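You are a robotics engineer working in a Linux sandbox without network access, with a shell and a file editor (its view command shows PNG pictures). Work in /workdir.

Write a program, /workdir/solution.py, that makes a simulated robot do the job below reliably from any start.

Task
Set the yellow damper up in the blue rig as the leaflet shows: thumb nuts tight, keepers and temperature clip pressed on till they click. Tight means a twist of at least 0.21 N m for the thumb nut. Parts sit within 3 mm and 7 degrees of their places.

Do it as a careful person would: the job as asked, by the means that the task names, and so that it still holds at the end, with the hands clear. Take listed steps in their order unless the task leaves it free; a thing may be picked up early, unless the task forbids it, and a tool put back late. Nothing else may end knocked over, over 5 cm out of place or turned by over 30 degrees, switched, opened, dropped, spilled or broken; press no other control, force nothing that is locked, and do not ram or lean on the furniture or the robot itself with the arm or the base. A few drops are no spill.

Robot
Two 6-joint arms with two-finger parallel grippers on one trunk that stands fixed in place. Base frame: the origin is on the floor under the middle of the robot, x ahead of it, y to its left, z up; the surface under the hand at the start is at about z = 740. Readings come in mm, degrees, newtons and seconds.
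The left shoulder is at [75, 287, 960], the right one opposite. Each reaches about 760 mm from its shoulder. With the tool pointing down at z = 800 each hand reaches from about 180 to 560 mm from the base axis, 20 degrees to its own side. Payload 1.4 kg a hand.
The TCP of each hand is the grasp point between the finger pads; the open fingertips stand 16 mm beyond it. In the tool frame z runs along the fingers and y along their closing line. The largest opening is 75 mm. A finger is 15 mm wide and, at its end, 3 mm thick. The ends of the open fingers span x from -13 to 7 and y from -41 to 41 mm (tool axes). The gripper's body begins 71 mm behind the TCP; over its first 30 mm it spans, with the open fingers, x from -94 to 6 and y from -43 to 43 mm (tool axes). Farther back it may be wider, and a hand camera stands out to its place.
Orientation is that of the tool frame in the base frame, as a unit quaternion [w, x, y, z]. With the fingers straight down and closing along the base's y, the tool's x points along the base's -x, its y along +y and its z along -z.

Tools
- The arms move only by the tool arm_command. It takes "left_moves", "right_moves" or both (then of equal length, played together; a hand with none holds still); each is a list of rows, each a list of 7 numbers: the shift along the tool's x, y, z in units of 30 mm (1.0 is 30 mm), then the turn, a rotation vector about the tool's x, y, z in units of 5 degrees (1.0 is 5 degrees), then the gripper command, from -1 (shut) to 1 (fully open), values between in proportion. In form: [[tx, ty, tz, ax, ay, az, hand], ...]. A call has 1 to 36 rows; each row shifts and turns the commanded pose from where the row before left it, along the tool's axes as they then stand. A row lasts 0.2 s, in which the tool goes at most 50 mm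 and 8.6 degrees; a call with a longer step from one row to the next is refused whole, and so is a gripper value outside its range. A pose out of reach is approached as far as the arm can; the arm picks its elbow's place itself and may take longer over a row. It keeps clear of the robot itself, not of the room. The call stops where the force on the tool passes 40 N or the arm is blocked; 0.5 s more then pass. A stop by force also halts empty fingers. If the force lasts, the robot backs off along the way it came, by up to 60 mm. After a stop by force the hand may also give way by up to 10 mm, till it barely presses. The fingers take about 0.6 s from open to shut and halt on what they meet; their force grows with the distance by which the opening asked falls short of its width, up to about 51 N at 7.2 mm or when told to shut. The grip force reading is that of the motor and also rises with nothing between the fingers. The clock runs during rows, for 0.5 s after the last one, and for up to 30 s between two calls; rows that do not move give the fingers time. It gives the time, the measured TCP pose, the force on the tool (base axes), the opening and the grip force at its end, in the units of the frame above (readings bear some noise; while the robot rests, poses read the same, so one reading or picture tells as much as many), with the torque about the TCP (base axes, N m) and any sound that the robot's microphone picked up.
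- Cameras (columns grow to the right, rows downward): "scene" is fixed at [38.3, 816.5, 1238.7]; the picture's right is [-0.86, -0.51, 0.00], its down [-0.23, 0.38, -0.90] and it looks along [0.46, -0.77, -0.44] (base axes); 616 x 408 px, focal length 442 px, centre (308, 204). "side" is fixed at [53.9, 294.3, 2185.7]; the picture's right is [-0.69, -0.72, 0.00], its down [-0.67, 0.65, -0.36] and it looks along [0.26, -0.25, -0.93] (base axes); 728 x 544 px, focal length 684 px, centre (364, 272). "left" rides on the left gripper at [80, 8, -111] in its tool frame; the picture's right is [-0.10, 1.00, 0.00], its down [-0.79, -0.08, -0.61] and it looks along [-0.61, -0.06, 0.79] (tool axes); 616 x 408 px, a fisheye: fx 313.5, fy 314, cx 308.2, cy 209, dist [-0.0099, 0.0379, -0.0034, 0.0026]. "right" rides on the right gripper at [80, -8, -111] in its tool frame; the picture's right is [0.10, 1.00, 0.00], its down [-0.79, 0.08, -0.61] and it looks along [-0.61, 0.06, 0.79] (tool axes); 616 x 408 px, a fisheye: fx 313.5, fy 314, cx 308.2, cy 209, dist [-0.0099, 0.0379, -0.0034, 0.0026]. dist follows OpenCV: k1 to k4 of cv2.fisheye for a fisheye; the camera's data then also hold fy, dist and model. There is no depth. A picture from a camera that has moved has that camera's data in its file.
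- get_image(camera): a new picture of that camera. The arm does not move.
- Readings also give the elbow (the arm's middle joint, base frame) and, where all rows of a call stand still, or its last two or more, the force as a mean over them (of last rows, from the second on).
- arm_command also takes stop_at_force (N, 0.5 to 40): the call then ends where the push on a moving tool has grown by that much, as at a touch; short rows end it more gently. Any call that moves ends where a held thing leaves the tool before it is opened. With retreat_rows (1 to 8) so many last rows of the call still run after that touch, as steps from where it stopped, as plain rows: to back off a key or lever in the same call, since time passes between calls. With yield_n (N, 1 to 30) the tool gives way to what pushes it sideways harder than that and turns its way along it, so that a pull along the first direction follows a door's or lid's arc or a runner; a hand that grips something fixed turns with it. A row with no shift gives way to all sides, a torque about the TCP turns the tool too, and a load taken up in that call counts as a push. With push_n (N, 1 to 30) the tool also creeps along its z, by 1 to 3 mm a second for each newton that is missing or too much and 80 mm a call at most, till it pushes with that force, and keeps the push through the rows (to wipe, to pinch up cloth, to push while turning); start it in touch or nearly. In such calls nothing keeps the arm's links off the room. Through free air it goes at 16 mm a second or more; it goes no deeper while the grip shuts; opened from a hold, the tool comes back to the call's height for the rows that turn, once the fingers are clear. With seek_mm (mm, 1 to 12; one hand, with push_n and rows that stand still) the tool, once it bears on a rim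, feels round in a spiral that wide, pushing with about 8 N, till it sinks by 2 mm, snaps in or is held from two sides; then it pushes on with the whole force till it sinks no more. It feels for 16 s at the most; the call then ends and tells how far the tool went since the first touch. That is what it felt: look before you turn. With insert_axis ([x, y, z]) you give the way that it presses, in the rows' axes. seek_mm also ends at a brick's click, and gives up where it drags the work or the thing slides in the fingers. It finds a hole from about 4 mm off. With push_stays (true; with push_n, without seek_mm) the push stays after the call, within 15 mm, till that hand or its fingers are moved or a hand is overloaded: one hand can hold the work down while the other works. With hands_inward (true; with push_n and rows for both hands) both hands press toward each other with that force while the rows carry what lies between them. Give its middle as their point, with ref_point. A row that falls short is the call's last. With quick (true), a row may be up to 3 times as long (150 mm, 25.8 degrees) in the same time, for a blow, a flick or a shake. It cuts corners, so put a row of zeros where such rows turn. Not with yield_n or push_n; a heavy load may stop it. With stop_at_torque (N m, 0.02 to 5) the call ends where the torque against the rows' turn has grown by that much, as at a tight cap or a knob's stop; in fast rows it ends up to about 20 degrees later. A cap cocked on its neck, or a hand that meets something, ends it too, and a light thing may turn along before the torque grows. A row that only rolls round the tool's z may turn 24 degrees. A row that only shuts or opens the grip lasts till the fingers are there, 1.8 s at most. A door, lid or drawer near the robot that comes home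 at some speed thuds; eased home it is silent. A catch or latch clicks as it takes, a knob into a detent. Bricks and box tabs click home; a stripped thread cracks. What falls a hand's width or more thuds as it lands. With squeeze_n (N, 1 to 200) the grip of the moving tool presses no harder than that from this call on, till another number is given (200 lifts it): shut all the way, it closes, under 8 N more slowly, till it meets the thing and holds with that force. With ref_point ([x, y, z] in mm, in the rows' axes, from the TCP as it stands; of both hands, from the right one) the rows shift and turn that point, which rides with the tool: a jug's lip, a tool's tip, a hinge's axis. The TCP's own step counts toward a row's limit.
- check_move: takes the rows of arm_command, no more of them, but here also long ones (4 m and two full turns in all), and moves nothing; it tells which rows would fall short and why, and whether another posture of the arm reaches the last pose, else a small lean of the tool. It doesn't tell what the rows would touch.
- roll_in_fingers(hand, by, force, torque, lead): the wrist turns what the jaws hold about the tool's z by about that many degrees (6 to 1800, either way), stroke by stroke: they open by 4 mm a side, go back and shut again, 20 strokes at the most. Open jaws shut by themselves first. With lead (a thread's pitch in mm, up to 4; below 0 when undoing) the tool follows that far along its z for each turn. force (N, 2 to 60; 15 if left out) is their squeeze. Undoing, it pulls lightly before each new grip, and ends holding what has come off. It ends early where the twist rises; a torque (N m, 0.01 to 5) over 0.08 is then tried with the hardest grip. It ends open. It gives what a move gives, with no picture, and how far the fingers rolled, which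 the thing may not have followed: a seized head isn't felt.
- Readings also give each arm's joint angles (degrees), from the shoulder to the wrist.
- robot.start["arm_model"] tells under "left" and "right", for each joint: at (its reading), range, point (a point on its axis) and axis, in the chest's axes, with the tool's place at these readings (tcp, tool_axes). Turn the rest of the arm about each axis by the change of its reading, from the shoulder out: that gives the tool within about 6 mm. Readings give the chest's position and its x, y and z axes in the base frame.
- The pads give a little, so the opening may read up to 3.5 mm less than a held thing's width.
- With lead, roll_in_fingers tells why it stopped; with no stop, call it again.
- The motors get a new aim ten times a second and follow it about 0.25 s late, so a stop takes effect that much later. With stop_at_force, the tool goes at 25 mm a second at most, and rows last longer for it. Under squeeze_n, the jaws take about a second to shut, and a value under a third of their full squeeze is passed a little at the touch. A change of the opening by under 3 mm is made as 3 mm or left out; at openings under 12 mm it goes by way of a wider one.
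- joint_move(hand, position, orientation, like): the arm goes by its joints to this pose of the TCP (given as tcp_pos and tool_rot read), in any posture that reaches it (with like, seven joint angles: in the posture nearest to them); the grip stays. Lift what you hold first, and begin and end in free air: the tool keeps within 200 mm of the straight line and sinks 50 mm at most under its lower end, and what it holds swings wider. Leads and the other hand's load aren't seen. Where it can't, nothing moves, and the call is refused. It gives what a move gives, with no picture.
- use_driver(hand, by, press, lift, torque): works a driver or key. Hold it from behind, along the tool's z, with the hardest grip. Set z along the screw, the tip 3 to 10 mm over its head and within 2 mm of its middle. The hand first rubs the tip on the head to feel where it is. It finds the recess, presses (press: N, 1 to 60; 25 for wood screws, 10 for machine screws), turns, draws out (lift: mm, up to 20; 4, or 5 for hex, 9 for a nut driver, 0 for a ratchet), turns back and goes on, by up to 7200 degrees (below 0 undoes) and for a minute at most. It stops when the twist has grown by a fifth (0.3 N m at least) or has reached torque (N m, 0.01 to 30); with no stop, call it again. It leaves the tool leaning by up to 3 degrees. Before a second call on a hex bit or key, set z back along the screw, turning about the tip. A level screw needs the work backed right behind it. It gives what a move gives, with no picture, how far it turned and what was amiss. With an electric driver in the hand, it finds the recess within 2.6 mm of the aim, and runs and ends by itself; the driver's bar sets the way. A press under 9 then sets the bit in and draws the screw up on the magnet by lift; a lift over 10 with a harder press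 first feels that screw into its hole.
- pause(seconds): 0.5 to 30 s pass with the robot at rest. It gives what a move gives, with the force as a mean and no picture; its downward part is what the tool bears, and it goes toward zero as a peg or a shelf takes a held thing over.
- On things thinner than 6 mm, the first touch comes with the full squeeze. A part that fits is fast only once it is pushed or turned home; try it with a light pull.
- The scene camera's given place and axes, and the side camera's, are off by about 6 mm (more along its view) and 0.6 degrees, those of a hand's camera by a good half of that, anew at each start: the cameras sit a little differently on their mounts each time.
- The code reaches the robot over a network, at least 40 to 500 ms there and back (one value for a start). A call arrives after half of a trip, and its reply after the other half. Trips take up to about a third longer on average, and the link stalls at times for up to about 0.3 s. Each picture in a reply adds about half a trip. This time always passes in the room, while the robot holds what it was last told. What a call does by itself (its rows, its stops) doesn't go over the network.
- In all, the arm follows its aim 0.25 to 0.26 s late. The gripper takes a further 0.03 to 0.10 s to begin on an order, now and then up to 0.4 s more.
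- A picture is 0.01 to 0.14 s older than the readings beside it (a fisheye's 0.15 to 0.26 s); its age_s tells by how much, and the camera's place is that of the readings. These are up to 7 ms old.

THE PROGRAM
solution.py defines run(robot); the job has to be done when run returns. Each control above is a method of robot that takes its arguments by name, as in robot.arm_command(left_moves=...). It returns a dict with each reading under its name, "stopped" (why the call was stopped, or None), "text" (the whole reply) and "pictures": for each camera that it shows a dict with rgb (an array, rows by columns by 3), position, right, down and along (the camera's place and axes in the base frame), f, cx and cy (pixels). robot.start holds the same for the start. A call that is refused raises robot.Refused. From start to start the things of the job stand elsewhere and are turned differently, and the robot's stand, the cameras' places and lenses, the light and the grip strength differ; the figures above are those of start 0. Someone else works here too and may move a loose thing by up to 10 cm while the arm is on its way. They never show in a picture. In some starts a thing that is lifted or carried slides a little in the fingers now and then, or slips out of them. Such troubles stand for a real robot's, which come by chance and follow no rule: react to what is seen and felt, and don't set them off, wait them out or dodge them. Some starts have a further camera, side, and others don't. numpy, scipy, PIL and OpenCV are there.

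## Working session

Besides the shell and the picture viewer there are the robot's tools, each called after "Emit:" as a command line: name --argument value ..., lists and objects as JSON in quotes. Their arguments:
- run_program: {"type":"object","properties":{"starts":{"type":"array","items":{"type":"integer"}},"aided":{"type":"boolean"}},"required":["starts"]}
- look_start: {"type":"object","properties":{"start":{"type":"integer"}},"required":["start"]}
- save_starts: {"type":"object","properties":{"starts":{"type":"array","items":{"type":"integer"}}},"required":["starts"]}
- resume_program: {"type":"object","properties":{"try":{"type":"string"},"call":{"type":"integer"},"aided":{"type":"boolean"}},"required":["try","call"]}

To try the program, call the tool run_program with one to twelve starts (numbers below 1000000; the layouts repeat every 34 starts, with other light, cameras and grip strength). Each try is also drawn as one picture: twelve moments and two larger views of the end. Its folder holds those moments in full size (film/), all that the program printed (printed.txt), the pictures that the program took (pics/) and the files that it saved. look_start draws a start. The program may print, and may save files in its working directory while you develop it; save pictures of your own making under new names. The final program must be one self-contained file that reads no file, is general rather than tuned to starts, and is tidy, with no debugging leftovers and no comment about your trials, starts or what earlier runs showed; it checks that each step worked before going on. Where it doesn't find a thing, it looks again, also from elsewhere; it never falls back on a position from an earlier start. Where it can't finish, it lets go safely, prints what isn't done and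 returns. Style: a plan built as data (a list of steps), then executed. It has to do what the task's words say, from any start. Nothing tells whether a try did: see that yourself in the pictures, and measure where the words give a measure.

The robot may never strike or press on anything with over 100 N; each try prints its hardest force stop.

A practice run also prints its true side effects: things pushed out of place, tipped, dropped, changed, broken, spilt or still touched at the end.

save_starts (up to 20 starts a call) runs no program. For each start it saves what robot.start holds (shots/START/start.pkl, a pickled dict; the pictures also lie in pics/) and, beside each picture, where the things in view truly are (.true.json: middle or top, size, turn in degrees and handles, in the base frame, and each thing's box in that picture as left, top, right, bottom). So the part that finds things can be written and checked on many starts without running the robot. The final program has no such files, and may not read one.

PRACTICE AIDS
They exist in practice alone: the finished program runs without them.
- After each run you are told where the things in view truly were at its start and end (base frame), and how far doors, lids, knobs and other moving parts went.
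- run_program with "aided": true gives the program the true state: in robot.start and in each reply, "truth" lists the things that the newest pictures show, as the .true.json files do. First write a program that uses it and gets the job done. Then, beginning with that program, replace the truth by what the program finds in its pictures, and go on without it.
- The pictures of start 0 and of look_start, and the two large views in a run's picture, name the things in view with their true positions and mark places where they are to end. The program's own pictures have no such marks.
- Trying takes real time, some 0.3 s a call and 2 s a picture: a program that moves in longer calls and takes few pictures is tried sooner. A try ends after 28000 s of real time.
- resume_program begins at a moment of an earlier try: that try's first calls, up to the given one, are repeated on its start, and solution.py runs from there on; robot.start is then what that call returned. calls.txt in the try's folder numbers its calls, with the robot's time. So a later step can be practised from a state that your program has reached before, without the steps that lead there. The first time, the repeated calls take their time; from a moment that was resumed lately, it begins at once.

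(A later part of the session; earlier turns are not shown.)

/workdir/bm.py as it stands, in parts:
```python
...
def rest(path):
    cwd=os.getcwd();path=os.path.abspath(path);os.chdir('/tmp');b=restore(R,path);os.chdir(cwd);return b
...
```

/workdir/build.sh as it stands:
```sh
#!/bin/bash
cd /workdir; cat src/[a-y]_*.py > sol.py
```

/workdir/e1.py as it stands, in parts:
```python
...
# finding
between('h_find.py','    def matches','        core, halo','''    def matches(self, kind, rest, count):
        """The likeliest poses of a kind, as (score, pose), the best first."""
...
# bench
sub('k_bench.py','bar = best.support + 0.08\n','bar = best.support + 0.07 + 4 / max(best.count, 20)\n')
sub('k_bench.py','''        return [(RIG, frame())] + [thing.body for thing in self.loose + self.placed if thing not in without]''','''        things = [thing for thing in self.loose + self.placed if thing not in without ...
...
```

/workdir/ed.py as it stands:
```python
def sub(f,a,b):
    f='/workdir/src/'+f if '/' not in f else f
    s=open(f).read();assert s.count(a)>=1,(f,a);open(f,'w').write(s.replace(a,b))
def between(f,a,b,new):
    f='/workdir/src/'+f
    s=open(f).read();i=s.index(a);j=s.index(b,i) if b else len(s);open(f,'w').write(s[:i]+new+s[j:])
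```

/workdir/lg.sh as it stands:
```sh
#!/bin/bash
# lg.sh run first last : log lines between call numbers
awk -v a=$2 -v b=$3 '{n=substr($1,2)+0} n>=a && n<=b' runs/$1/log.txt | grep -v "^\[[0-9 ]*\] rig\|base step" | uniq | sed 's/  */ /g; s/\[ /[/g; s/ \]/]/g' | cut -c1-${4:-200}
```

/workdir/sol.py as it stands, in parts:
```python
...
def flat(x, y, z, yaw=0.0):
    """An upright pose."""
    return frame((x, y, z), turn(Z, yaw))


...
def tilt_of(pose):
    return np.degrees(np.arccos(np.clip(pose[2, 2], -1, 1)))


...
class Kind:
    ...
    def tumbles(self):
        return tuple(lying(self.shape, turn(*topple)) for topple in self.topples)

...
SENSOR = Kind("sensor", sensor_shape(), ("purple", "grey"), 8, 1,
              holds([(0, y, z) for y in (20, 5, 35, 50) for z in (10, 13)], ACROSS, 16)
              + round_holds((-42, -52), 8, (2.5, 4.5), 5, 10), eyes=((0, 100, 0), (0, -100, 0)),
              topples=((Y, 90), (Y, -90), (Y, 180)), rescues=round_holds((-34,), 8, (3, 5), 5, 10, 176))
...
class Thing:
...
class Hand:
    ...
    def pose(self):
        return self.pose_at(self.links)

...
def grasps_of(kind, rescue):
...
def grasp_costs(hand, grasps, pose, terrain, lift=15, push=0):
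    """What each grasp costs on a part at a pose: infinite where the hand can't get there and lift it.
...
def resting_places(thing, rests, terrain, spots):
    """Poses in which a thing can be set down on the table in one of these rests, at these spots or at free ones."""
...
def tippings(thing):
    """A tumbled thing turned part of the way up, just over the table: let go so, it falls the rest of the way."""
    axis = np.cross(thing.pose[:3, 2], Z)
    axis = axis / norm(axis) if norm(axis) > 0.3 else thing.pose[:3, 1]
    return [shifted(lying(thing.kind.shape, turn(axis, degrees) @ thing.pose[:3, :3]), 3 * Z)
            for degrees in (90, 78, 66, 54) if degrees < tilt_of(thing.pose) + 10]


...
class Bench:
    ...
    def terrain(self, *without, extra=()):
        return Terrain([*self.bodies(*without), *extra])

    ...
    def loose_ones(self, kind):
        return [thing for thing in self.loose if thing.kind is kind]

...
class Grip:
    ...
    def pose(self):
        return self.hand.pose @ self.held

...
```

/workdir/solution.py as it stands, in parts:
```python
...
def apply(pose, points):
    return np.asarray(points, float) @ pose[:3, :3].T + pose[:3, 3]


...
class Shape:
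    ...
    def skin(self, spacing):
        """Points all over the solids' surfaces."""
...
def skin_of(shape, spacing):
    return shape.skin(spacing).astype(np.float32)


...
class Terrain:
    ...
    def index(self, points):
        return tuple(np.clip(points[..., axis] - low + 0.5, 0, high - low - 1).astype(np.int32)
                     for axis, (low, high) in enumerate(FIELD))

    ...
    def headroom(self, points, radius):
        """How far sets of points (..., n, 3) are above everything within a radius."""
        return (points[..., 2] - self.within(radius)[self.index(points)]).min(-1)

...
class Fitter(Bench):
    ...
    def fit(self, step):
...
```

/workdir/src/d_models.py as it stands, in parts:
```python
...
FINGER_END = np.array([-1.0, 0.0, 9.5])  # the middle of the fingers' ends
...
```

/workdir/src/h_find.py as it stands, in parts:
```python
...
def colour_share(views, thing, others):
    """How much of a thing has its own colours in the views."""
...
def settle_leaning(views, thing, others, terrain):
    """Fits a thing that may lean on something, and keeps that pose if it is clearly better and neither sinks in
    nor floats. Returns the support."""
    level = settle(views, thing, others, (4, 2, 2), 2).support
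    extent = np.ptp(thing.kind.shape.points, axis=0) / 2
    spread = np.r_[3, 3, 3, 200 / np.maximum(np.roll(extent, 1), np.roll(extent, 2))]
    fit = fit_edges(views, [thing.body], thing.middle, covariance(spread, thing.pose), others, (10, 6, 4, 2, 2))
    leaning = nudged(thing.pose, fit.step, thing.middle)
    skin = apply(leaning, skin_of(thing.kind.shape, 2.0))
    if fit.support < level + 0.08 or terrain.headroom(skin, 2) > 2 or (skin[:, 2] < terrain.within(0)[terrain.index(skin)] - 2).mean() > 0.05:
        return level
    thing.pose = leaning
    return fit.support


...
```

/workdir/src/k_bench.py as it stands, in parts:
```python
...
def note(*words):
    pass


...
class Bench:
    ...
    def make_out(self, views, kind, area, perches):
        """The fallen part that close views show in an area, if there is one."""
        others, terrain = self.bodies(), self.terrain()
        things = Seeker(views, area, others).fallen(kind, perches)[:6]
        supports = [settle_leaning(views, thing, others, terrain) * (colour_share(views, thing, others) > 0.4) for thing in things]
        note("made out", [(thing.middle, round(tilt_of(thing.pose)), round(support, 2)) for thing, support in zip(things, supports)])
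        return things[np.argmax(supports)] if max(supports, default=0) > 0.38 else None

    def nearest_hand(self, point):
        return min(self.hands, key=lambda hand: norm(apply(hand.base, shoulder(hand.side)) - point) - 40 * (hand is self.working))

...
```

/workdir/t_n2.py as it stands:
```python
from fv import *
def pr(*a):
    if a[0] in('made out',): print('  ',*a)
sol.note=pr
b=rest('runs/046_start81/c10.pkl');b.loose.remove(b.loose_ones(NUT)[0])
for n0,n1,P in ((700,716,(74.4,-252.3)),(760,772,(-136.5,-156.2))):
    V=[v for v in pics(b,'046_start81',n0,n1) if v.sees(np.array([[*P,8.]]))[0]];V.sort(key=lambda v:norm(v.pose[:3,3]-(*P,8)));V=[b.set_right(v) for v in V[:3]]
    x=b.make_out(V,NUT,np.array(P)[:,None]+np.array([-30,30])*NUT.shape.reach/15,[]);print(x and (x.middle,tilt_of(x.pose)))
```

```bash
cd /workdir && python t_flip.py 50 11; ./lg.sh 046_start75 650 730 200 | grep -v candidate; ./lg.sh 046_start95 760 830 200 | grep -v candidate
```

```text
(np.int64(1), 90) [-208.  -15.] sensor  | l c119 p0 r-18 at [ -5 -34  10] -> tilt 36 (-215,135) p0 r35 falls 0 | l c17 p0 r8 at [  0 -42  10] -> tilt 0 (-66,-8) p0 r8 20s
(np.int64(1), 90) [-201. -143.] sensor  | r c171 p9 r14 at [ -5 -34   7] -> tilt 90 (-148,-167) p9 r14 falls 0 | r c22 p10 r0 at [ 0 20 10] -> tilt 0 (-160,60) p10 r0 | l c8 p5 r0 at [ 0  5 10] -> tilt 0 (-66,-8) p5 r0 15s
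(np.int64(1), -90) [-199.   17.] sensor  | l c118 p4 r18 at [  5 -34  10] -> tilt 36 (-190,-18) p4 r-35 falls 0 | r c6 p35 r0 at [ 0  5 13] -> tilt 0 (-66,-8) p35 r0 11s
(np.int64(1), -90) [-205.   -9.] sensor  | l c147 p-4 r18 at [  5 -34  10] -> tilt 36 (-215,104) p-4 r-36 falls 0 | r c12 p35 r0 at [ 0  5 13] -> tilt 0 (-66,-8) p35 r0 9s
(np.int64(1), 180) [-208.  -13.] sensor  NONE 18s
(np.int64(1), 180) [-224.  -15.] sensor  NONE 17s
[650 1338] shut 15.40 16 [0.98 -0.14 -1.48 0.98 1.26 0.31]
[653 1344] SETBACK stopped in row 7 (right hand): the held thing left the tool; the commanded pose is now the measured one
[669 1380] after step [-0.15 -0.85 0.32 0.05 -0.01 0.93] sup 0.08 n 686 [0.08, 0.09, 0.08, 0.08, 0.09, 0.07, 0.07]
[669 1380] there 0.08 0.52 0.13
[697 1430] closer [-157.36 56.45 9.99] 0.00 3
[697 1430] made out [(array([-157.25, 56.07, 4.21]), 180, np.float64(0.57)), (array([-157.61, 56.35, 9.99]), 0, np.float64(0.53)), (array([-156.93, 65.79, 4.21]), 180, np.float64(0.55)), (array([-156.
[697 1430] again sensor [(array([-157.25, 56.07, 4.21]), 180)] []
[697 1430] SETBACK no hand could take it
[713 1482] missing []
[713 1482] again sensor [(array([-156.78, 55.97, 9.99]), 0)] []
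[713 1482] == sensor on its studs left 6.43 16 True 0.00 pitch 5.00 at [0. 5. 10.] [-157.44 33.01 0.]
[717 1494] pick look step [0.57 -0.45 0.31 -0. -0. -0.12] sup 0.55 n 294 0.00
[720 1500] shut 15.10 16 [0.64 -0.42 0.29 -0.04 -0.04 0.11]
[725 1507] held step [0.05 0. 0.02 0.18 -0.08 0.15] sup 0.35 n 162
[728 1511] held step [0.01 -0.01 0.1 0.29 -0.11 0.11] sup 0.37 n 162
[730 1514] over [0.89 -0.52 1.62 -0.18 0.26 -0.08] [-0.34 0.25 -1.]
[766 1504] shut 15.20 16 [-0.68 -0.14 -0.9 -0.67 0.33 -0.17]
[767 1506] SETBACK stopped in row 6 (right hand): the held thing left the tool; the commanded pose is now the measured one
[802 1569] closer [-128.36 9.28 9.99] 0.00 3
[802 1569] made out [(array([-128.7 , 8.69, 9.99]), 0, np.float64(0.74)), (array([33.8 , 166.43, 22.]), 90, np.float64(0.0)), (array([-129.33, 1.71, 4.21]), 180, np.float64(0.6)), (array([29.77, 163.6
[802 1569] again sensor [(array([-128.7 , 8.69, 9.99]), 0)] []
[802 1569] == sensor on its studs left 6.33 16 True 0.00 pitch 5.00 at [0. 5. 10.] [-131.78 -14.06 0.]
[806 1581] pick look step [0.94 -1.01 0.4 -0. -0. -0.01] sup 0.80 n 300 0.00
[810 1588] shut 15.20 16 [0.22 -0.68 0.92 -0.19 -0.09 0.03]
[815 1594] held step [0.23 -0.1 -0.23 0.08 -0. 0.] sup 0.67 n 153
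[818 1597] held step [0.22 -0.11 -0.25 0.03 -0. -0.02] sup 0.67 n 153
[826 1610] over [0.69 -0.67 0.99 -0.49 0.59 -0.2] [-0.34 0.25 -1.]
[828 1613] dipped 8.74 [-0.95 0.41 6.76 -0. 1.32 0.11] [-0.9 -0.3 0.4]
[829 1615] down [0.73 -0.37 0.48 0.11 -0.11 0.28] [0.3 -0.2 3.6]
```

```bash
cd /workdir && cat > t_s3.py <<'E'
from bm import *
k=SENSOR;b=rest('runs/043_start50/c11.pkl');b.loose.remove(b.loose_ones(k)[0])
T=b.terrain();r=k.tumbles[2];t=Thing(k,flat(-208,-13,0,0)@r);g=grasps_of(k,True)
print(FINGER_END,len(g.costs),t.pose)
c=np.array([grasp_costs(h,g,t.pose,T) for h in b.hands])[:,0]
ok=np.isfinite(c).any(0);print(ok.sum())
def rolls(pose,ok): return sorted(set(np.round(np.degrees(np.arcsin((pose@g.poses[0][ok])[:,2,1]))).astype(int).tolist()))
print(rolls(t.pose,ok))
for p in tippings(t):
    P=list(resting_places(t,[p],T,[t.middle]));e=np.array([[grasp_costs(h,g,q,T)[0] for h in b.hands] for q in P])
    print(round(tilt_of(p)),len(P),np.isfinite(e).any((0,1)).sum(),rolls(p,np.isfinite(e).any((0,1))),np.isfinite(e+c).sum())
E
python t_s3.py; grep -n "FINGER_END\|FINGER_CORNERS" src/d_models.py; sed -n 30,76p src/d_models.py
```

```text
[-1.   0.   9.5] 3665 [[  -1.      0.      0.   -207.96]
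 [   0.      1.      0.    -28.31]
 [  -0.      0.     -1.     14.2 ]
 [   0.      0.      0.      1.  ]]
9
[-12, -4, 4]
90 71 77 [-38, -30, -22, -14, -6, 2, 10, 18, 26, 34] 0
102 71 92 [-34, -26, -18, -10, -2, 6, 14, 22, 30, 38] 0
114 71 97 [-38, -30, -22, -14, -6, -2, 2, 10, 18, 26, 34] 0
126 71 99 [-34, -26, -18, -10, -6, -2, 2, 6, 14, 22, 30, 38] 0
7:FINGER_END = np.array([-1.0, 0.0, 9.5])  # the middle of the fingers' ends
8:FINGER_CORNERS = ((-7, 0, 17), (5, 0, 17))
    return rig


def finger_outlines():
    """The open fingers' outlines as their camera sees them, in the tool frame."""
    fingers = Shape(1.5)
    for side in (-1, 1):
        for outline in ([(-7.2, 0.5, 14), (-14.7, 0.5, 7), (-42.2, 0.5, -35)],
                        [(6, 3.7, 11), (7.6, 6.8, -13.5), (7.4, 20.2, -45)]):
            fingers.path([(x, side * (FULL_OPENING / 2 + y), z) for x, y, z in outline])
    fingers.spacing = 0.25
    for side in (-1, 1):
        fingers.line((4, side * 38.0, 18.7), (4, side * 40.0, 18.7))
    return fingers


def finger_pieces(opening):
    """Corners of the convex pieces of the fingers and of their rack, in the tool frame."""
    levels = [(17, -8, 6, 3.5), (-13.5, -28, 8, 7), (-62, -60, 10, 27)]  # z, back, front, thickness
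    pieces = [np.array([(x, side * (opening / 2 + y), z) for z, back, front, thickness in pair
                        for x in (back, front) for y in (0, thickness)])
              for pair in zip(levels, levels[1:]) for side in (-1, 1)]
    return pieces + [np.array(list(itertools.product((-60, 10), (y, y + 25), (-56, -100))), float)
                     for y in np.arange(-62.5, 60, 25)]


def finger_skin():
    """Points on the inner and outer faces of the finger on the +y side, as if the grip were shut."""
    inner, outer = [], []
    for z in (17, 12, 7, 1, -5, -11, -18, -25, -32, -40, -48, -56, -64):
        back, front, thickness = (np.interp(-z, (-17, 13.5, 62), ends) for ends in ((-8, -44, -96), (6, 8, 10), (3.3, 8, 27)))
        for x in np.linspace(back, front, int((front - back) / (5 if z > -5 else 8)) + 2):
            inner += [(x, 0, z)] * (z > -20)
            outer.append((x, thickness, z))
    return np.array(inner), np.array(outer)


RIG = rig_shape()
INNER_FACE, OUTER_FACE = finger_skin()
PEDESTAL = Shape().box((150, 165), (-700, 700), (TABLE, 865), "top")  # the robot's, in the base frame
GRIPPER_BODY = Shape().box((-96, 10), (-45, 45), (-110, -56), "").box((-60, 10), (-62, 62), (-100, -60), "")
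CAMERA_BODY = Shape().box((-13, 13), (-21, 21), (-24, 8), "")
HOUSING = np.vstack([GRIPPER_BODY.skin(16), apply(frame((80, 0, -111), turn(Y, -38)), CAMERA_BODY.skin(14)),
                     np.linspace((10, 0, -125), (80, 0, -120), 6),
                     Shape().cylinder((-44, 0), 36, (-200, -110), "").skin(24)])
```

```bash
cd /workdir && python - <<'E'
from ed import *
between('k_bench.py','        supports = [settle_leaning','    def nearest_hand','''        merits = [settle_leaning(views, thing, others, terrain) * (colour_share(views, thing, others) > 0.4)
                  * (0.9 if thing.tumbled else 1) for thing in things]
        note("made out", [(thing.middle, round(tilt_of(thing.pose)), round(float(merit), 2)) for thing, merit in zip(things, merits)])
        return things[np.argmax(merits)] if max(merits, default=0) > 0.34 else None

''')
between('h_find.py','    skin = apply(leaning','    thing.pose = leaning','''    skin = apply(leaning, skin_of(thing.kind.shape, 2.0))
    sinks = np.mean(skin[:, 2] < terrain.heights[terrain.index(skin)] - 2) > 0.05
    if fit.support < level + 0.08 or sinks or terrain.headroom(skin, 2) > 2:
        return level
''')
E
cat > drops.py <<'E'
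DROPS={100:{7:3,9:5,12:5},101:{8:6,10:7,13:7},102:{5:4,7:8,11:6,15:6},103:{6:7,9:9,14:7},104:{4:5,8:4,12:8},105:{2:6,5:8,10:4,13:4},
106:{0:5,7:5,11:9},107:{1:6,6:5,9:6,15:9},108:{7:10,10:10,14:4},109:{5:6,8:8,12:3,16:6},110:{6:9,9:3,11:4},111:{3:8,7:2,10:8,13:10}}
E
./build.sh && python t_n2.py && python mk.py drops && cp -r src src_bak7 && python -c "import ast;ast.parse(open('solution.py').read())"
```

```text
   made out [(array([  73.46, -252.36,    7.54]), 180, 0.36)]
(array([  73.46, -252.36,    7.54]), np.float64(179.99999758516347))
   made out [(array([-136.2 , -155.73,    7.54]), 180, 0.45), (array([-137.3 , -155.83,    7.96]), 0, 0.3), (array([-134.48, -154.81,   12.78]), 51, 0.25), (array([-136.8 , -158.52,   12.78]), 51, 0.24), (array([-139.35, -155.22,   12.78]), 51, 0.23), (array([-134.97, -155.03,   12.78]), 51, 0.23)]
(array([-136.2 , -155.73,    7.54]), np.float64(179.99999573113178))
```

Emit:
run_program --starts '[100,101,102,103,104,105,106,107,108,109,110,111]' --aided true

```text
start 100: the program ran to its end; ended at 4061 s after 2175 calls; force stops 0; side effects: none; picture: runs/047_start100/film.png
truly, at the start (base frame, mm): load cell middle [545.0, 522.0, 775.0], turned -86.0 degrees; crosshead block middle [628.0, -176.0, 775.0], turned 22.0 degrees; test damper middle [328.0, 50.0, 758.0], turned -93.0 degrees; eye spacer middle [265.0, -20.0, 746.0], turned -151.0 degrees; eye bush middle [346.0, 487.0, 753.0], turned 64.0 degrees; eye washer middle [458.0, 451.0, 760.0], turned -86.0 degrees; load weight middle [284.0, -315.0, 747.0], turned 31.0 degrees; eye spacer middle [470.0, -334.0, 746.0], turned 23.0 degrees; eye bush middle [531.0, -310.0, 753.0], turned 168.0 degrees; eye washer middle [462.0,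 391.0, 760.0], turned -86.0 degrees; load weight middle [760.0, -219.0, 747.0], turned 176.0 degrees; stroke sensor middle [393.0, 118.0, 748.0], turned 92.0 degrees; load saddle middle [454.0, -230.0, 762.0], turned -164.0 degrees; thumb nut middle [568.0, 376.0, 748.0], turned -9.0 degrees; sensor keeper middle [569.0, 420.0, 747.0], turned 56.0 degrees; thumb nut middle [515.0, -241.0, 748.0], turned 70.0 degrees
truly, at the end (base frame, mm): load cell middle [515.0, 256.0, 795.0], turned -91.0 degrees; crosshead block middle [515.0, -38.0, 795.0], turned -91.0 degrees; test damper middle [515.0, 99.0, 802.0], turned -90.0 degrees; eye spacer middle [513.0, 225.0, 786.0], turned -91.0 degrees; eye bush middle [513.0, 225.0, 806.0], turned -60.0 degrees; eye washer middle [515.0, -25.0, 821.0], turned 156.0 degrees; load weight middle [515.0, 105.0, 853.0], turned 155.0 degrees; eye spacer middle [515.0, -26.0, 786.0], turned 58.0 degrees; eye bush middle [515.0, -25.0, 806.0], turned -150.0 degrees; eye washer middle [513.0, 225.0, 821.0], turned -17.0 degrees; load weight middle [514.0, 104.0, 839.0], turned -148.0 degrees; stroke sensor middle [449.0, 70.0, 778.0], turned -90.0 degrees; load saddle middle [514.0, 104.0, 842.0], turned -90.0 degrees; thumb nut middle [515.0, -25.0, 831.0], turned 77.0 degrees; sensor keeper middle [449.0, -30.0, 790.0], turned -171.0 degrees; thumb nut middle [514.0, 225.0, 831.0], turned -122.0 degrees
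washer on the load cell pin: forced drop
thumb nut tight on the load cell pin: forced drop
thumb nut tight on the crosshead pin: it isn't where it was
thumb nut tight on the crosshead pin: it wouldn't go on
thumb nut tight on the crosshead pin: it isn't where it was
thumb nut tight on the crosshead pin: it had to be tipped over
thumb nut tight on the crosshead pin: it had to be tipped over
thumb nut tight on the crosshead pin: it had to be tipped over
keeper on the left stud: forced drop
keeper on the right stud: no hand could take it
keeper on the right stud: it isn't where it was
keeper on the right stud: it didn't click
first weight on the saddle: it wouldn't go on

start 101: the program ran to its end; ended at 3074 s after 1705 calls; force stops 0; side effects: none; picture: runs/047_start101/film.png
truly, at the start (base frame, mm): load cell middle [479.0, 644.0, 775.0], turned -4.0 degrees; crosshead block middle [409.0, -130.0, 775.0], turned -96.0 degrees; test damper middle [297.0, 177.0, 758.0], turned -90.0 degrees; eye spacer middle [275.0, 425.0, 746.0], turned -73.0 degrees; eye bush middle [352.0, 289.0, 753.0], turned 161.0 degrees; eye washer middle [386.0, 457.0, 760.0], turned -117.0 degrees; load weight middle [426.0, -314.0, 747.0], turned 137.0 degrees; eye spacer middle [488.0, -106.0, 746.0], turned 57.0 degrees; eye bush middle [316.0, -252.0, 753.0], turned 98.0 degrees; eye washer middle [359.0, 403.0, 760.0], turned -117.0 degrees; load weight middle [729.0, -178.0, 747.0], turned 70.0 degrees; stroke sensor middle [352.0, -27.0, 748.0], turned -89.0 degrees; load saddle middle [580.0, -178.0, 762.0], turned 171.0 degrees; thumb nut middle [451.0, 550.0, 748.0], turned -16.0 degrees; sensor keeper middle [396.0, 519.0, 747.0], turned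 -62.0 degrees; thumb nut middle [356.0, 133.0, 748.0], turned 115.0 degrees
truly, at the end (base frame, mm): load cell middle [515.0, 356.0, 795.0], turned -91.0 degrees; crosshead block middle [515.0, 63.0, 795.0], turned -90.0 degrees; test damper middle [515.0, 199.0, 802.0], turned -89.0 degrees; eye spacer middle [514.0, 325.0, 786.0], turned -134.0 degrees; eye bush middle [514.0, 325.0, 806.0], turned -151.0 degrees; eye washer middle [514.0, 325.0, 821.0], turned 95.0 degrees; load weight middle [515.0, 205.0, 853.0], turned -147.0 degrees; eye spacer middle [515.0, 75.0, 786.0], turned 78.0 degrees; eye bush middle [516.0, 75.0, 806.0], turned 119.0 degrees; eye washer middle [514.0, 75.0, 821.0], turned -153.0 degrees; load weight middle [516.0, 205.0, 839.0], turned 89.0 degrees; stroke sensor middle [449.0, 170.0, 778.0], turned -90.0 degrees; load saddle middle [516.0, 205.0, 842.0], turned -90.0 degrees; thumb nut middle [514.0, 325.0, 831.0], turned 67.0 degrees; sensor keeper middle [449.0, 270.0, 790.0], turned -113.0 degrees; thumb nut middle [515.0, 75.0, 831.0], turned 50.0 degrees
spacer on the crosshead pin: it isn't where it was
washer on the crosshead pin: forced drop
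thumb nut tight on the crosshead pin: forced drop
thumb nut tight on the crosshead pin: it had to be tipped over
thumb nut tight on the crosshead pin: it had to be tipped over
keeper on the right stud: forced drop
first weight on the saddle: it has slid too far in the fingers
first weight on the saddle: stopped in row 7 (right hand): the held thing left the tool; the commanded pose is now the measured one
first weight on the saddle: it wouldn't go on

start 102: the program ran to its end; ended at 2945 s after 1377 calls; force stops 0; side effects: none; picture: runs/047_start102/film.png
truly, at the start (base frame, mm): load cell middle [594.0, 312.0, 775.0], turned -65.0 degrees; crosshead block middle [373.0, -368.0, 775.0], turned 142.0 degrees; test damper middle [298.0, -68.0, 758.0], turned -89.0 degrees; eye spacer middle [378.0, 448.0, 746.0], turned 140.0 degrees; eye bush middle [646.0, 138.0, 753.0], turned 30.0 degrees; eye washer middle [413.0, 335.0, 760.0], turned -57.0 degrees; load weight middle [560.0, -331.0, 747.0], turned 106.0 degrees; eye spacer middle [398.0, -213.0, 746.0], turned -94.0 degrees; eye bush middle [413.0, -89.0, 753.0], turned -24.0 degrees; eye washer middle [446.0, 285.0, 760.0], turned -57.0 degrees; load weight middle [468.0, -519.0, 747.0], turned 161.0 degrees; stroke sensor middle [350.0, -67.0, 748.0], turned -88.0 degrees; load saddle middle [723.0, -280.0, 762.0], turned 171.0 degrees; thumb nut middle [474.0, 434.0, 748.0], turned 126.0 degrees; sensor keeper middle [339.0, 119.0, 747.0], turned -66.0 degrees; thumb nut middle [629.0, -270.0, 748.0], turned 53.0 degrees
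truly, at the end (base frame, mm): load cell middle [514.0, 156.0, 795.0], turned -92.0 degrees; crosshead block middle [514.0, -138.0, 795.0], turned -89.0 degrees; test damper middle [514.0, -1.0, 802.0], turned -90.0 degrees; eye spacer middle [514.0, 124.0, 786.0], turned 89.0 degrees; eye bush middle [514.0, -125.0, 806.0], turned 27.0 degrees; eye washer middle [514.0, -125.0, 821.0], turned 160.0 degrees; load weight middle [515.0, 5.0, 839.0], turned 111.0 degrees; eye spacer middle [514.0, -125.0, 786.0], turned -93.0 degrees; eye bush middle [514.0, 125.0, 806.0], turned -45.0 degrees; eye washer middle [514.0, 125.0, 821.0], turned -97.0 degrees; load weight middle [516.0, 5.0, 853.0], turned -144.0 degrees; stroke sensor middle [449.0, -30.0, 778.0], turned -90.0 degrees; load saddle middle [515.0, 5.0, 842.0], turned 90.0 degrees; thumb nut middle [514.0, 125.0, 831.0], turned -150.0 degrees; sensor keeper middle [449.0, 70.0, 790.0], turned -21.0 degrees; thumb nut middle [514.0, -125.0, 831.0], turned 161.0 degrees
bush in the eye on the load cell pin: forced drop
bush in the eye on the crosshead pin: it had to be tipped over
washer on the load cell pin: forced drop
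sensor on its studs: forced drop
saddle on its posts: forced drop

start 103: the program ran to its end; ended at 2779 s after 1373 calls; force stops 0; side effects: none; picture: runs/047_start103/film.png
truly, at the start (base frame, mm): load cell middle [503.0, 507.0, 775.0], turned -8.0 degrees; crosshead block middle [469.0, -169.0, 775.0], turned 36.0 degrees; test damper middle [212.0, 187.0, 758.0], turned -84.0 degrees; eye spacer middle [218.0, 497.0, 746.0], turned 36.0 degrees; eye bush middle [537.0, 346.0, 753.0], turned 174.0 degrees; eye washer middle [391.0, 564.0, 760.0], turned -103.0 degrees; load weight middle [242.0, -23.0, 747.0], turned 162.0 degrees; eye spacer middle [217.0, -108.0, 746.0], turned -10.0 degrees; eye bush middle [517.0, 146.0, 753.0], turned -39.0 degrees; eye washer middle [378.0, 506.0, 760.0], turned -103.0 degrees; load weight middle [518.0, -27.0, 747.0], turned -176.0 degrees; stroke sensor middle [277.0, 175.0, 748.0], turned -91.0 degrees; load saddle middle [313.0, -168.0, 762.0], turned 23.0 degrees; thumb nut middle [244.0, 582.0, 748.0], turned 120.0 degrees; sensor keeper middle [220.0, 360.0, 747.0], turned -107.0 degrees; thumb nut middle [579.0, -61.0, 748.0], turned 103.0 degrees
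truly, at the end (base frame, mm): load cell middle [415.0, 356.0, 795.0], turned -91.0 degrees; crosshead block middle [415.0, 62.0, 795.0], turned -90.0 degrees; test damper middle [414.0, 200.0, 802.0], turned -90.0 degrees; eye spacer middle [413.0, 325.0, 786.0], turned -30.0 degrees; eye bush middle [414.0, 325.0, 806.0], turned -136.0 degrees; eye washer middle [414.0, 325.0, 821.0], turned -137.0 degrees; load weight middle [415.0, 205.0, 839.0], turned -98.0 degrees; eye spacer middle [414.0, 74.0, 786.0], turned -101.0 degrees; eye bush middle [414.0, 75.0, 806.0], turned -150.0 degrees; eye washer middle [415.0, 75.0, 821.0], turned 0.0 degrees; load weight middle [414.0, 205.0, 853.0], turned -177.0 degrees; stroke sensor middle [349.0, 171.0, 778.0], turned -90.0 degrees; load saddle middle [415.0, 205.0, 842.0], turned 90.0 degrees; thumb nut middle [414.0, 325.0, 831.0], turned 160.0 degrees; sensor keeper middle [349.0, 270.0, 790.0], turned 42.0 degrees; thumb nut middle [414.0, 75.0, 831.0], turned -126.0 degrees
spacer on the load cell pin: it isn't where it was
bush in the eye on the crosshead pin: forced drop
bush in the eye on the crosshead pin: it had to be tipped over
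thumb nut tight on the load cell pin: forced drop
temperature clip on the green band: forced drop
saddle on its posts: something is in the hand's way

start 104: the program ran to its end; ended at 4388 s after 2461 calls; force stops 0; side effects: none; picture: runs/047_start104/film.png
truly, at the start (base frame, mm): load cell middle [674.0, 417.0, 775.0], turned 93.0 degrees; crosshead block middle [560.0, -320.0, 775.0], turned -103.0 degrees; test damper middle [344.0, 127.0, 758.0], turned 96.0 degrees; eye spacer middle [573.0, 545.0, 746.0], turned 60.0 degrees; eye bush middle [362.0, 377.0, 753.0], turned 10.0 degrees; eye washer middle [468.0, 428.0, 760.0], turned -114.0 degrees; load weight middle [653.0, -98.0, 747.0], turned 83.0 degrees; eye spacer middle [484.0, -292.0, 746.0], turned 97.0 degrees; eye bush middle [359.0, -54.0, 753.0], turned 70.0 degrees; eye washer middle [443.0, 373.0, 760.0], turned -114.0 degrees; load weight middle [395.0, -405.0, 747.0], turned 116.0 degrees; stroke sensor middle [427.0, 37.0, 748.0], turned -80.0 degrees; load saddle middle [644.0, -252.0, 762.0], turned -156.0 degrees; thumb nut middle [404.0, 537.0, 748.0], turned -90.0 degrees; sensor keeper middle [342.0, 492.0, 747.0], turned -162.0 degrees; thumb nut middle [349.0, -132.0, 748.0], turned 157.0 degrees
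truly, at the end (base frame, mm): load cell middle [564.0, 256.0, 795.0], turned -92.0 degrees; crosshead block middle [565.0, -38.0, 795.0], turned -89.0 degrees; test damper middle [564.0, 99.0, 802.0], turned -90.0 degrees; eye spacer middle [563.0, 225.0, 786.0], turned -6.0 degrees; eye bush middle [564.0, 224.0, 806.0], turned -62.0 degrees; eye washer middle [563.0, 225.0, 821.0], turned -42.0 degrees; load weight middle [670.0, -93.0, 747.0], turned 126.0 degrees; eye spacer middle [565.0, -25.0, 786.0], turned 129.0 degrees; eye bush middle [565.0, -26.0, 806.0], turned 17.0 degrees; eye washer middle [564.0, -25.0, 821.0], turned -79.0 degrees; load weight middle [564.0, 105.0, 839.0], turned 107.0 degrees; stroke sensor middle [499.0, 70.0, 778.0], turned -90.0 degrees; load saddle middle [565.0, 105.0, 842.0], turned -90.0 degrees; thumb nut middle [563.0, 225.0, 831.0], turned -31.0 degrees; sensor keeper middle [404.0, 159.0, 748.0], turned -119.0 degrees; thumb nut middle [564.0, -25.0, 831.0], turned -128.0 degrees
damper on both pins: forced drop
washer on the crosshead pin: forced drop
thumb nut tight on the crosshead pin: stopped in row 8 (right hand): the held thing left the tool; the commanded pose is now the measured one
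keeper on the left stud: forced drop
keeper on the right stud: the fingers didn't shut on it as they should
keeper on the right stud: the fingers didn't shut on it as they should
keeper on the right stud: the fingers didn't shut on it as they should
keeper on the right stud: the fingers didn't shut on it as they should
keeper on the right stud: it is nowhere to be seen
keeper on the right stud: it is nowhere to be seen
keeper on the right stud: the fingers didn't shut on it as they should
keeper on the right stud: no hand could take it
keeper on the right stud: it isn't where it was
keeper on the right stud: it wouldn't go on
FAILED 13
first weight on the saddle: it isn't where it was
second weight on the saddle: no hand could take it
second weight on the saddle: no hand could take it
second weight on the saddle: no hand could take it
second weight on the saddle: no hand could take it
second weight on the saddle: no hand could take it
second weight on the saddle: no hand could take it
second weight on the saddle: no hand could take it
second weight on the saddle: no hand could take it
second weight on the saddle: no hand could take it
second weight on the saddle: no hand could take it
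FAILED 17

start 105: the program ran to its end; ended at 2631 s after 1260 calls; force stops 0; side effects: none; picture: runs/047_start105/film.png
truly, at the start (base frame, mm): load cell middle [613.0, 519.0, 775.0], turned 141.0 degrees; crosshead block middle [599.0, -228.0, 775.0], turned -57.0 degrees; test damper middle [221.0, 187.0, 758.0], turned -92.0 degrees; eye spacer middle [273.0, 405.0, 746.0], turned -61.0 degrees; eye bush middle [210.0, 473.0, 753.0], turned 127.0 degrees; eye washer middle [430.0, 537.0, 760.0], turned -100.0 degrees; load weight middle [390.0, -275.0, 747.0], turned -82.0 degrees; eye spacer middle [239.0, -30.0, 746.0], turned -97.0 degrees; eye bush middle [335.0, -2.0, 753.0], turned -54.0 degrees; eye washer middle [420.0, 478.0, 760.0], turned -100.0 degrees; load weight middle [459.0, -142.0, 747.0], turned -12.0 degrees; stroke sensor middle [291.0, 195.0, 748.0], turned -99.0 degrees; load saddle middle [599.0, -103.0, 762.0], turned -62.0 degrees; thumb nut middle [333.0, 477.0, 748.0], turned -49.0 degrees; sensor keeper middle [292.0, 543.0, 747.0], turned 107.0 degrees; thumb nut middle [335.0, -147.0, 748.0], turned 122.0 degrees
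truly, at the end (base frame, mm): load cell middle [465.0, 356.0, 795.0], turned -91.0 degrees; crosshead block middle [465.0, 63.0, 795.0], turned -90.0 degrees; test damper middle [464.0, 200.0, 802.0], turned -90.0 degrees; eye spacer middle [464.0, 325.0, 786.0], turned -49.0 degrees; eye bush middle [465.0, 75.0, 806.0], turned -152.0 degrees; eye washer middle [464.0, 325.0, 821.0], turned 77.0 degrees; load weight middle [466.0, 205.0, 853.0], turned -87.0 degrees; eye spacer middle [465.0, 76.0, 786.0], turned -172.0 degrees; eye bush middle [463.0, 325.0, 806.0], turned 55.0 degrees; eye washer middle [465.0, 75.0, 821.0], turned 124.0 degrees; load weight middle [465.0, 206.0, 839.0], turned 29.0 degrees; stroke sensor middle [399.0, 170.0, 778.0], turned -90.0 degrees; load saddle middle [465.0, 205.0, 842.0], turned -90.0 degrees; thumb nut middle [464.0, 325.0, 831.0], turned 1.0 degrees; sensor keeper middle [399.0, 270.0, 790.0], turned 42.0 degrees; thumb nut middle [465.0, 75.0, 831.0], turned -106.0 degrees
spacer on the load cell pin: forced drop
bush in the eye on the load cell pin: forced drop
bush in the eye on the crosshead pin: it had to be tipped over
thumb nut tight on the crosshead pin: forced drop
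keeper on the right stud: forced drop
keeper on the right stud: it had to be tipped over

start 106: the program ran to its end; ended at 3363 s after 1537 calls; force stops 0; side effects: none; picture: runs/047_start106/film.png
truly, at the start (base frame, mm): load cell middle [586.0, 182.0, 775.0], turned 123.0 degrees; crosshead block middle [597.0, -144.0, 775.0], turned 78.0 degrees; test damper middle [227.0, -5.0, 758.0], turned -92.0 degrees; eye spacer middle [400.0, 450.0, 746.0], turned 178.0 degrees; eye bush middle [227.0, 225.0, 753.0], turned -61.0 degrees; eye washer middle [495.0, 429.0, 760.0], turned -88.0 degrees; load weight middle [387.0, -220.0, 747.0], turned -9.0 degrees; eye spacer middle [289.0, -100.0, 746.0], turned 4.0 degrees; eye bush middle [358.0, 12.0, 753.0], turned -79.0 degrees; eye washer middle [497.0, 369.0, 760.0], turned -88.0 degrees; load weight middle [269.0, -235.0, 747.0], turned 81.0 degrees; stroke sensor middle [295.0, 123.0, 748.0], turned -102.0 degrees; load saddle middle [539.0, -339.0, 762.0], turned -68.0 degrees; thumb nut middle [311.0, 354.0, 748.0], turned -142.0 degrees; sensor keeper middle [454.0, 585.0, 747.0], turned 17.0 degrees; thumb nut middle [457.0, -242.0, 748.0], turned -175.0 degrees
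truly, at the end (base frame, mm): load cell middle [465.0, 256.0, 795.0], turned -91.0 degrees; crosshead block middle [465.0, -38.0, 795.0], turned -89.0 degrees; test damper middle [465.0, 99.0, 802.0], turned -90.0 degrees; eye spacer middle [464.0, 225.0, 786.0], turned 140.0 degrees; eye bush middle [464.0, 225.0, 806.0], turned 26.0 degrees; eye washer middle [464.0, -26.0, 821.0], turned -30.0 degrees; load weight middle [466.0, 105.0, 839.0], turned 61.0 degrees; eye spacer middle [465.0, -25.0, 786.0], turned -28.0 degrees; eye bush middle [465.0, -26.0, 806.0], turned -92.0 degrees; eye washer middle [464.0, 225.0, 821.0], turned 22.0 degrees; load weight middle [466.0, 105.0, 853.0], turned -174.0 degrees; stroke sensor middle [399.0, 70.0, 778.0], turned -90.0 degrees; load saddle middle [466.0, 105.0, 842.0], turned -90.0 degrees; thumb nut middle [464.0, 225.0, 831.0], turned -31.0 degrees; sensor keeper middle [399.0, 170.0, 790.0], turned -40.0 degrees; thumb nut middle [464.0, -25.0, 831.0], turned -45.0 degrees
load cell on its pad: forced drop
bush in the eye on the load cell pin: it doesn't sit in its place
washer on the load cell pin: forced drop
washer on the crosshead pin: it isn't where it was
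thumb nut tight on the load cell pin: stopped in row 6 (left hand): the held thing left the tool; the commanded pose is now the measured one
sensor on its studs: forced drop
sensor on its studs: it has slid too far in the fingers
second weight on the saddle: something is in the hand's way

start 107: the program ran to its end; ended at 1959 s after 969 calls; force stops 0; side effects: none; picture: runs/047_start107/film.png
truly, at the start (base frame, mm): load cell middle [722.0, 308.0, 775.0], turned -149.0 degrees; crosshead block middle [327.0, -314.0, 775.0], turned -56.0 degrees; test damper middle [312.0, -5.0, 758.0], turned -96.0 degrees; eye spacer middle [327.0, 318.0, 746.0], turned 74.0 degrees; eye bush middle [647.0, 75.0, 753.0], turned 164.0 degrees; eye washer middle [421.0, 330.0, 760.0], turned -90.0 degrees; load weight middle [467.0, -537.0, 747.0], turned 97.0 degrees; eye spacer middle [418.0, -405.0, 746.0], turned -67.0 degrees; eye bush middle [288.0, -198.0, 753.0], turned 138.0 degrees; eye washer middle [422.0, 270.0, 760.0], turned -90.0 degrees; load weight middle [606.0, -457.0, 747.0], turned -43.0 degrees; stroke sensor middle [399.0, -56.0, 748.0], turned -89.0 degrees; load saddle middle [438.0, -318.0, 762.0], turned -117.0 degrees; thumb nut middle [497.0, 340.0, 748.0], turned 148.0 degrees; sensor keeper middle [279.0, 176.0, 747.0], turned 65.0 degrees; thumb nut middle [247.0, -88.0, 748.0], turned 175.0 degrees
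truly, at the end (base frame, mm): load cell middle [515.0, 156.0, 795.0], turned -90.0 degrees; crosshead block middle [371.0, -306.0, 782.0], turned -74.0 degrees; test damper middle [312.0, -5.0, 758.0], turned -96.0 degrees; eye spacer middle [327.0, 318.0, 746.0], turned 74.0 degrees; eye bush middle [647.0, 75.0, 753.0], turned 164.0 degrees; eye washer middle [421.0, 330.0, 760.0], turned -90.0 degrees; load weight middle [467.0, -537.0, 747.0], turned 97.0 degrees; eye spacer middle [418.0, -405.0, 746.0], turned -67.0 degrees; eye bush middle [288.0, -198.0, 753.0], turned 138.0 degrees; eye washer middle [422.0, 270.0, 760.0], turned -90.0 degrees; load weight middle [606.0, -457.0, 747.0], turned -43.0 degrees; stroke sensor middle [399.0, -56.0, 748.0], turned -89.0 degrees; load saddle middle [441.0, -314.0, 763.0], turned -116.0 degrees; thumb nut middle [497.0, 340.0, 748.0], turned 148.0 degrees; sensor keeper middle [279.0, 176.0, 747.0], turned 65.0 degrees; thumb nut middle [247.0, -88.0, 748.0], turned 175.0 degrees
crosshead on the carriage: forced drop
crosshead on the carriage: it is nowhere to be seen
crosshead on the carriage: it is nowhere to be seen
crosshead on the carriage: it is nowhere to be seen
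crosshead on the carriage: it is nowhere to be seen
crosshead on the carriage: it is nowhere to be seen
crosshead on the carriage: it is nowhere to be seen
crosshead on the carriage: it is nowhere to be seen
crosshead on the carriage: it is nowhere to be seen
crosshead on the carriage: it is nowhere to be seen
FAILED 1

start 108: the program ran to its end; ended at 3939 s after 2102 calls; force stops 0; side effects: none; picture: runs/047_start108/film.png
truly, at the start (base frame, mm): load cell middle [658.0, 495.0, 775.0], turned 91.0 degrees; crosshead block middle [494.0, -315.0, 775.0], turned 174.0 degrees; test damper middle [372.0, 131.0, 758.0], turned -95.0 degrees; eye spacer middle [342.0, 468.0, 746.0], turned 122.0 degrees; eye bush middle [431.0, 319.0, 753.0], turned -178.0 degrees; eye washer middle [566.0, 485.0, 760.0], turned -78.0 degrees; load weight middle [411.0, -190.0, 747.0], turned 78.0 degrees; eye spacer middle [426.0, -86.0, 746.0], turned 143.0 degrees; eye bush middle [400.0, -353.0, 753.0], turned -84.0 degrees; eye washer middle [579.0, 426.0, 760.0], turned -78.0 degrees; load weight middle [340.0, -111.0, 747.0], turned -102.0 degrees; stroke sensor middle [435.0, 104.0, 748.0], turned -85.0 degrees; load saddle middle [671.0, -154.0, 762.0], turned -37.0 degrees; thumb nut middle [302.0, 87.0, 748.0], turned 58.0 degrees; sensor keeper middle [567.0, 543.0, 747.0], turned -163.0 degrees; thumb nut middle [526.0, -209.0, 748.0], turned 79.0 degrees
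truly, at the end (base frame, mm): load cell middle [564.0, 306.0, 795.0], turned -91.0 degrees; crosshead block middle [564.0, 12.0, 795.0], turned -89.0 degrees; test damper middle [565.0, 149.0, 802.0], turned -90.0 degrees; eye spacer middle [564.0, 274.0, 786.0], turned 62.0 degrees; eye bush middle [564.0, 274.0, 806.0], turned 147.0 degrees; eye washer middle [635.0, 317.0, 749.0], turned -76.0 degrees; load weight middle [564.0, 156.0, 853.0], turned 123.0 degrees; eye spacer middle [564.0, 25.0, 786.0], turned 158.0 degrees; eye bush middle [564.0, 24.0, 806.0], turned 1.0 degrees; eye washer middle [564.0, 275.0, 821.0], turned -165.0 degrees; load weight middle [564.0, 156.0, 839.0], turned -57.0 degrees; stroke sensor middle [499.0, 120.0, 778.0], turned -90.0 degrees; load saddle middle [565.0, 155.0, 842.0], turned 90.0 degrees; thumb nut middle [564.0, 275.0, 831.0], turned -101.0 degrees; sensor keeper middle [499.0, 220.0, 790.0], turned 82.0 degrees; thumb nut middle [526.0, -209.0, 748.0], turned 79.0 degrees
load cell on its pad: it isn't where it was
washer on the load cell pin: forced drop
washer on the crosshead pin: it is nowhere to be seen
washer on the crosshead pin: it is nowhere to be seen
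washer on the crosshead pin: it is nowhere to be seen
washer on the crosshead pin: it is nowhere to be seen
washer on the crosshead pin: it is nowhere to be seen
washer on the crosshead pin: it is nowhere to be seen
washer on the crosshead pin: it is nowhere to be seen
washer on the crosshead pin: it is nowhere to be seen
washer on the crosshead pin: it is nowhere to be seen
washer on the crosshead pin: it is nowhere to be seen
FAILED 8
temperature clip on the green band: forced drop

start 109: the program ran to its end; ended at 3128 s after 1455 calls; force stops 0; side effects: none; picture: runs/047_start109/film.png
truly, at the start (base frame, mm): load cell middle [263.0, 429.0, 775.0], turned 10.0 degrees; crosshead block middle [301.0, -230.0, 775.0], turned 15.0 degrees; test damper middle [263.0, 76.0, 758.0], turned -91.0 degrees; eye spacer middle [268.0, 269.0, 746.0], turned 179.0 degrees; eye bush middle [533.0, 386.0, 753.0], turned -2.0 degrees; eye washer middle [472.0, 461.0, 760.0], turned -93.0 degrees; load weight middle [476.0, -254.0, 747.0], turned 84.0 degrees; eye spacer middle [204.0, 192.0, 746.0], turned 18.0 degrees; eye bush middle [330.0, -61.0, 753.0], turned 157.0 degrees; eye washer middle [469.0, 401.0, 760.0], turned -93.0 degrees; load weight middle [406.0, -343.0, 747.0], turned 131.0 degrees; stroke sensor middle [346.0, 142.0, 748.0], turned -90.0 degrees; load saddle middle [568.0, -305.0, 762.0], turned 19.0 degrees; thumb nut middle [562.0, 272.0, 748.0], turned -151.0 degrees; sensor keeper middle [683.0, 378.0, 747.0], turned -79.0 degrees; thumb nut middle [270.0, -151.0, 748.0], turned 25.0 degrees
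truly, at the end (base frame, mm): load cell middle [465.0, 256.0, 795.0], turned -91.0 degrees; crosshead block middle [464.0, -38.0, 795.0], turned -89.0 degrees; test damper middle [463.0, 100.0, 802.0], turned -90.0 degrees; eye spacer middle [464.0, 225.0, 786.0], turned -131.0 degrees; eye bush middle [464.0, -25.0, 806.0], turned 119.0 degrees; eye washer middle [463.0, 225.0, 821.0], turned 156.0 degrees; load weight middle [464.0, 106.0, 839.0], turned 120.0 degrees; eye spacer middle [464.0, -25.0, 786.0], turned -126.0 degrees; eye bush middle [464.0, 225.0, 806.0], turned 159.0 degrees; eye washer middle [464.0, -25.0, 821.0], turned 99.0 degrees; load weight middle [465.0, 106.0, 853.0], turned 151.0 degrees; stroke sensor middle [399.0, 70.0, 778.0], turned -90.0 degrees; load saddle middle [464.0, 105.0, 842.0], turned 90.0 degrees; thumb nut middle [464.0, 225.0, 831.0], turned -48.0 degrees; sensor keeper middle [399.0, -30.0, 790.0], turned 45.0 degrees; thumb nut middle [464.0, -25.0, 831.0], turned 90.0 degrees
bush in the eye on the load cell pin: forced drop
bush in the eye on the crosshead pin: it had to be tipped over
bush in the eye on the crosshead pin: it had to be tipped over
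washer on the crosshead pin: forced drop
keeper on the left stud: forced drop
keeper on the right stud: it had to be tipped over
keeper on the right stud: it had to be tipped over
first weight on the saddle: forced drop

start 110: the program ran to its end; ended at 4186 s after 1942 calls; force stops 0; side effects: none; picture: runs/047_start110/film.png
truly, at the start (base frame, mm): load cell middle [494.0, 589.0, 775.0], turned 154.0 degrees; crosshead block middle [665.0, -170.0, 775.0], turned 36.0 degrees; test damper middle [278.0, 255.0, 758.0], turned -90.0 degrees; eye spacer middle [407.0, 306.0, 746.0], turned 84.0 degrees; eye bush middle [600.0, 404.0, 753.0], turned 133.0 degrees; eye washer middle [443.0, 504.0, 760.0], turned -89.0 degrees; load weight middle [321.0, -65.0, 747.0], turned -12.0 degrees; eye spacer middle [392.0, -36.0, 746.0], turned 103.0 degrees; eye bush middle [607.0, 44.0, 753.0], turned -14.0 degrees; eye washer middle [444.0, 444.0, 760.0], turned -89.0 degrees; load weight middle [428.0, -265.0, 747.0], turned 155.0 degrees; stroke sensor middle [351.0, 121.0, 748.0], turned -78.0 degrees; load saddle middle [338.0, -179.0, 762.0], turned 116.0 degrees; thumb nut middle [541.0, 442.0, 748.0], turned 116.0 degrees; sensor keeper middle [314.0, 509.0, 747.0], turned 157.0 degrees; thumb nut middle [297.0, -257.0, 748.0], turned -111.0 degrees
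truly, at the end (base frame, mm): load cell middle [514.0, 306.0, 795.0], turned -92.0 degrees; crosshead block middle [515.0, 13.0, 795.0], turned -90.0 degrees; test damper middle [514.0, 149.0, 802.0], turned -90.0 degrees; eye spacer middle [513.0, 275.0, 786.0], turned 84.0 degrees; eye bush middle [513.0, 275.0, 806.0], turned 59.0 degrees; eye washer middle [451.0, 515.0, 756.0], turned -103.0 degrees; load weight middle [516.0, 155.0, 839.0], turned 43.0 degrees; eye spacer middle [516.0, 26.0, 786.0], turned 124.0 degrees; eye bush middle [631.0, 11.0, 753.0], turned -14.0 degrees; eye washer middle [513.0, 275.0, 821.0], turned -128.0 degrees; load weight middle [515.0, 156.0, 853.0], turned -120.0 degrees; stroke sensor middle [449.0, 119.0, 778.0], turned -90.0 degrees; load saddle middle [515.0, 155.0, 842.0], turned 90.0 degrees; thumb nut middle [514.0, 275.0, 831.0], turned -154.0 degrees; sensor keeper middle [449.0, 220.0, 790.0], turned 91.0 degrees; thumb nut middle [297.0, -257.0, 748.0], turned -111.0 degrees
bush in the eye on the crosshead pin: forced drop
bush in the eye on the crosshead pin: no hand could take it
bush in the eye on the crosshead pin: no hand could take it
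bush in the eye on the crosshead pin: no hand could take it
bush in the eye on the crosshead pin: no hand could take it
bush in the eye on the crosshead pin: no hand could take it
bush in the eye on the crosshead pin: no hand could take it
bush in the eye on the crosshead pin: no hand could take it
bush in the eye on the crosshead pin: no hand could take it
bush in the eye on the crosshead pin: no hand could take it
FAILED 6
washer on the load cell pin: it has slid too far in the fingers
washer on the load cell pin: it isn't to be made out in the fingers
washer on the load cell pin: the fingers didn't shut on it as they should
washer on the load cell pin: it isn't where it was
washer on the load cell pin: it is nowhere to be seen
thumb nut tight on the load cell pin: forced drop
sensor on its studs: forced drop
sensor on its studs: it had to be tipped over

start 111: the program ran to its end; ended at 2106 s after 1136 calls; force stops 0; side effects: none; picture: runs/047_start111/film.png
truly, at the start (base frame, mm): load cell middle [544.0, 409.0, 775.0], turned 47.0 degrees; crosshead block middle [583.0, -273.0, 775.0], turned 167.0 degrees; test damper middle [250.0, -24.0, 758.0], turned -90.0 degrees; eye spacer middle [552.0, 309.0, 746.0], turned -138.0 degrees; eye bush middle [358.0, 282.0, 753.0], turned -169.0 degrees; eye washer middle [377.0, 405.0, 760.0], turned -70.0 degrees; load weight middle [313.0, -199.0, 747.0], turned 5.0 degrees; eye spacer middle [273.0, -295.0, 746.0], turned -57.0 degrees; eye bush middle [226.0, -397.0, 753.0], turned -144.0 degrees; eye washer middle [398.0, 348.0, 760.0], turned -70.0 degrees; load weight middle [507.0, -359.0, 747.0], turned 158.0 degrees; stroke sensor middle [329.0, -19.0, 748.0], turned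 -78.0 degrees; load saddle middle [397.0, -303.0, 762.0], turned -22.0 degrees; thumb nut middle [333.0, 476.0, 748.0], turned 130.0 degrees; sensor keeper middle [274.0, 358.0, 747.0], turned 128.0 degrees; thumb nut middle [233.0, -232.0, 748.0], turned -13.0 degrees
truly, at the end (base frame, mm): load cell middle [464.0, 206.0, 795.0], turned -91.0 degrees; crosshead block middle [465.0, -88.0, 795.0], turned -90.0 degrees; test damper middle [250.0, -24.0, 758.0], turned -90.0 degrees; eye spacer middle [464.0, 174.0, 786.0], turned -153.0 degrees; eye bush middle [358.0, 282.0, 753.0], turned -169.0 degrees; eye washer middle [377.0, 405.0, 760.0], turned -70.0 degrees; load weight middle [313.0, -199.0, 747.0], turned 5.0 degrees; eye spacer middle [411.0, -223.0, 754.0], turned -76.0 degrees; eye bush middle [226.0, -397.0, 753.0], turned -144.0 degrees; eye washer middle [398.0, 348.0, 760.0], turned -70.0 degrees; load weight middle [507.0, -359.0, 747.0], turned 158.0 degrees; stroke sensor middle [329.0, -19.0, 748.0], turned -78.0 degrees; load saddle middle [397.0, -303.0, 762.0], turned -22.0 degrees; thumb nut middle [333.0, 476.0, 748.0], turned 130.0 degrees; sensor keeper middle [274.0, 358.0, 747.0], turned 128.0 degrees; thumb nut middle [233.0, -232.0, 748.0], turned -13.0 degrees
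spacer on the crosshead pin: forced drop
spacer on the crosshead pin: it is nowhere to be seen
spacer on the crosshead pin: it is nowhere to be seen
spacer on the crosshead pin: it is nowhere to be seen
spacer on the crosshead pin: it is nowhere to be seen
spacer on the crosshead pin: it is nowhere to be seen
spacer on the crosshead pin: it is nowhere to be seen
spacer on the crosshead pin: it is nowhere to be seen
spacer on the crosshead pin: it is nowhere to be seen
spacer on the crosshead pin: it is nowhere to be seen
FAILED 3
```

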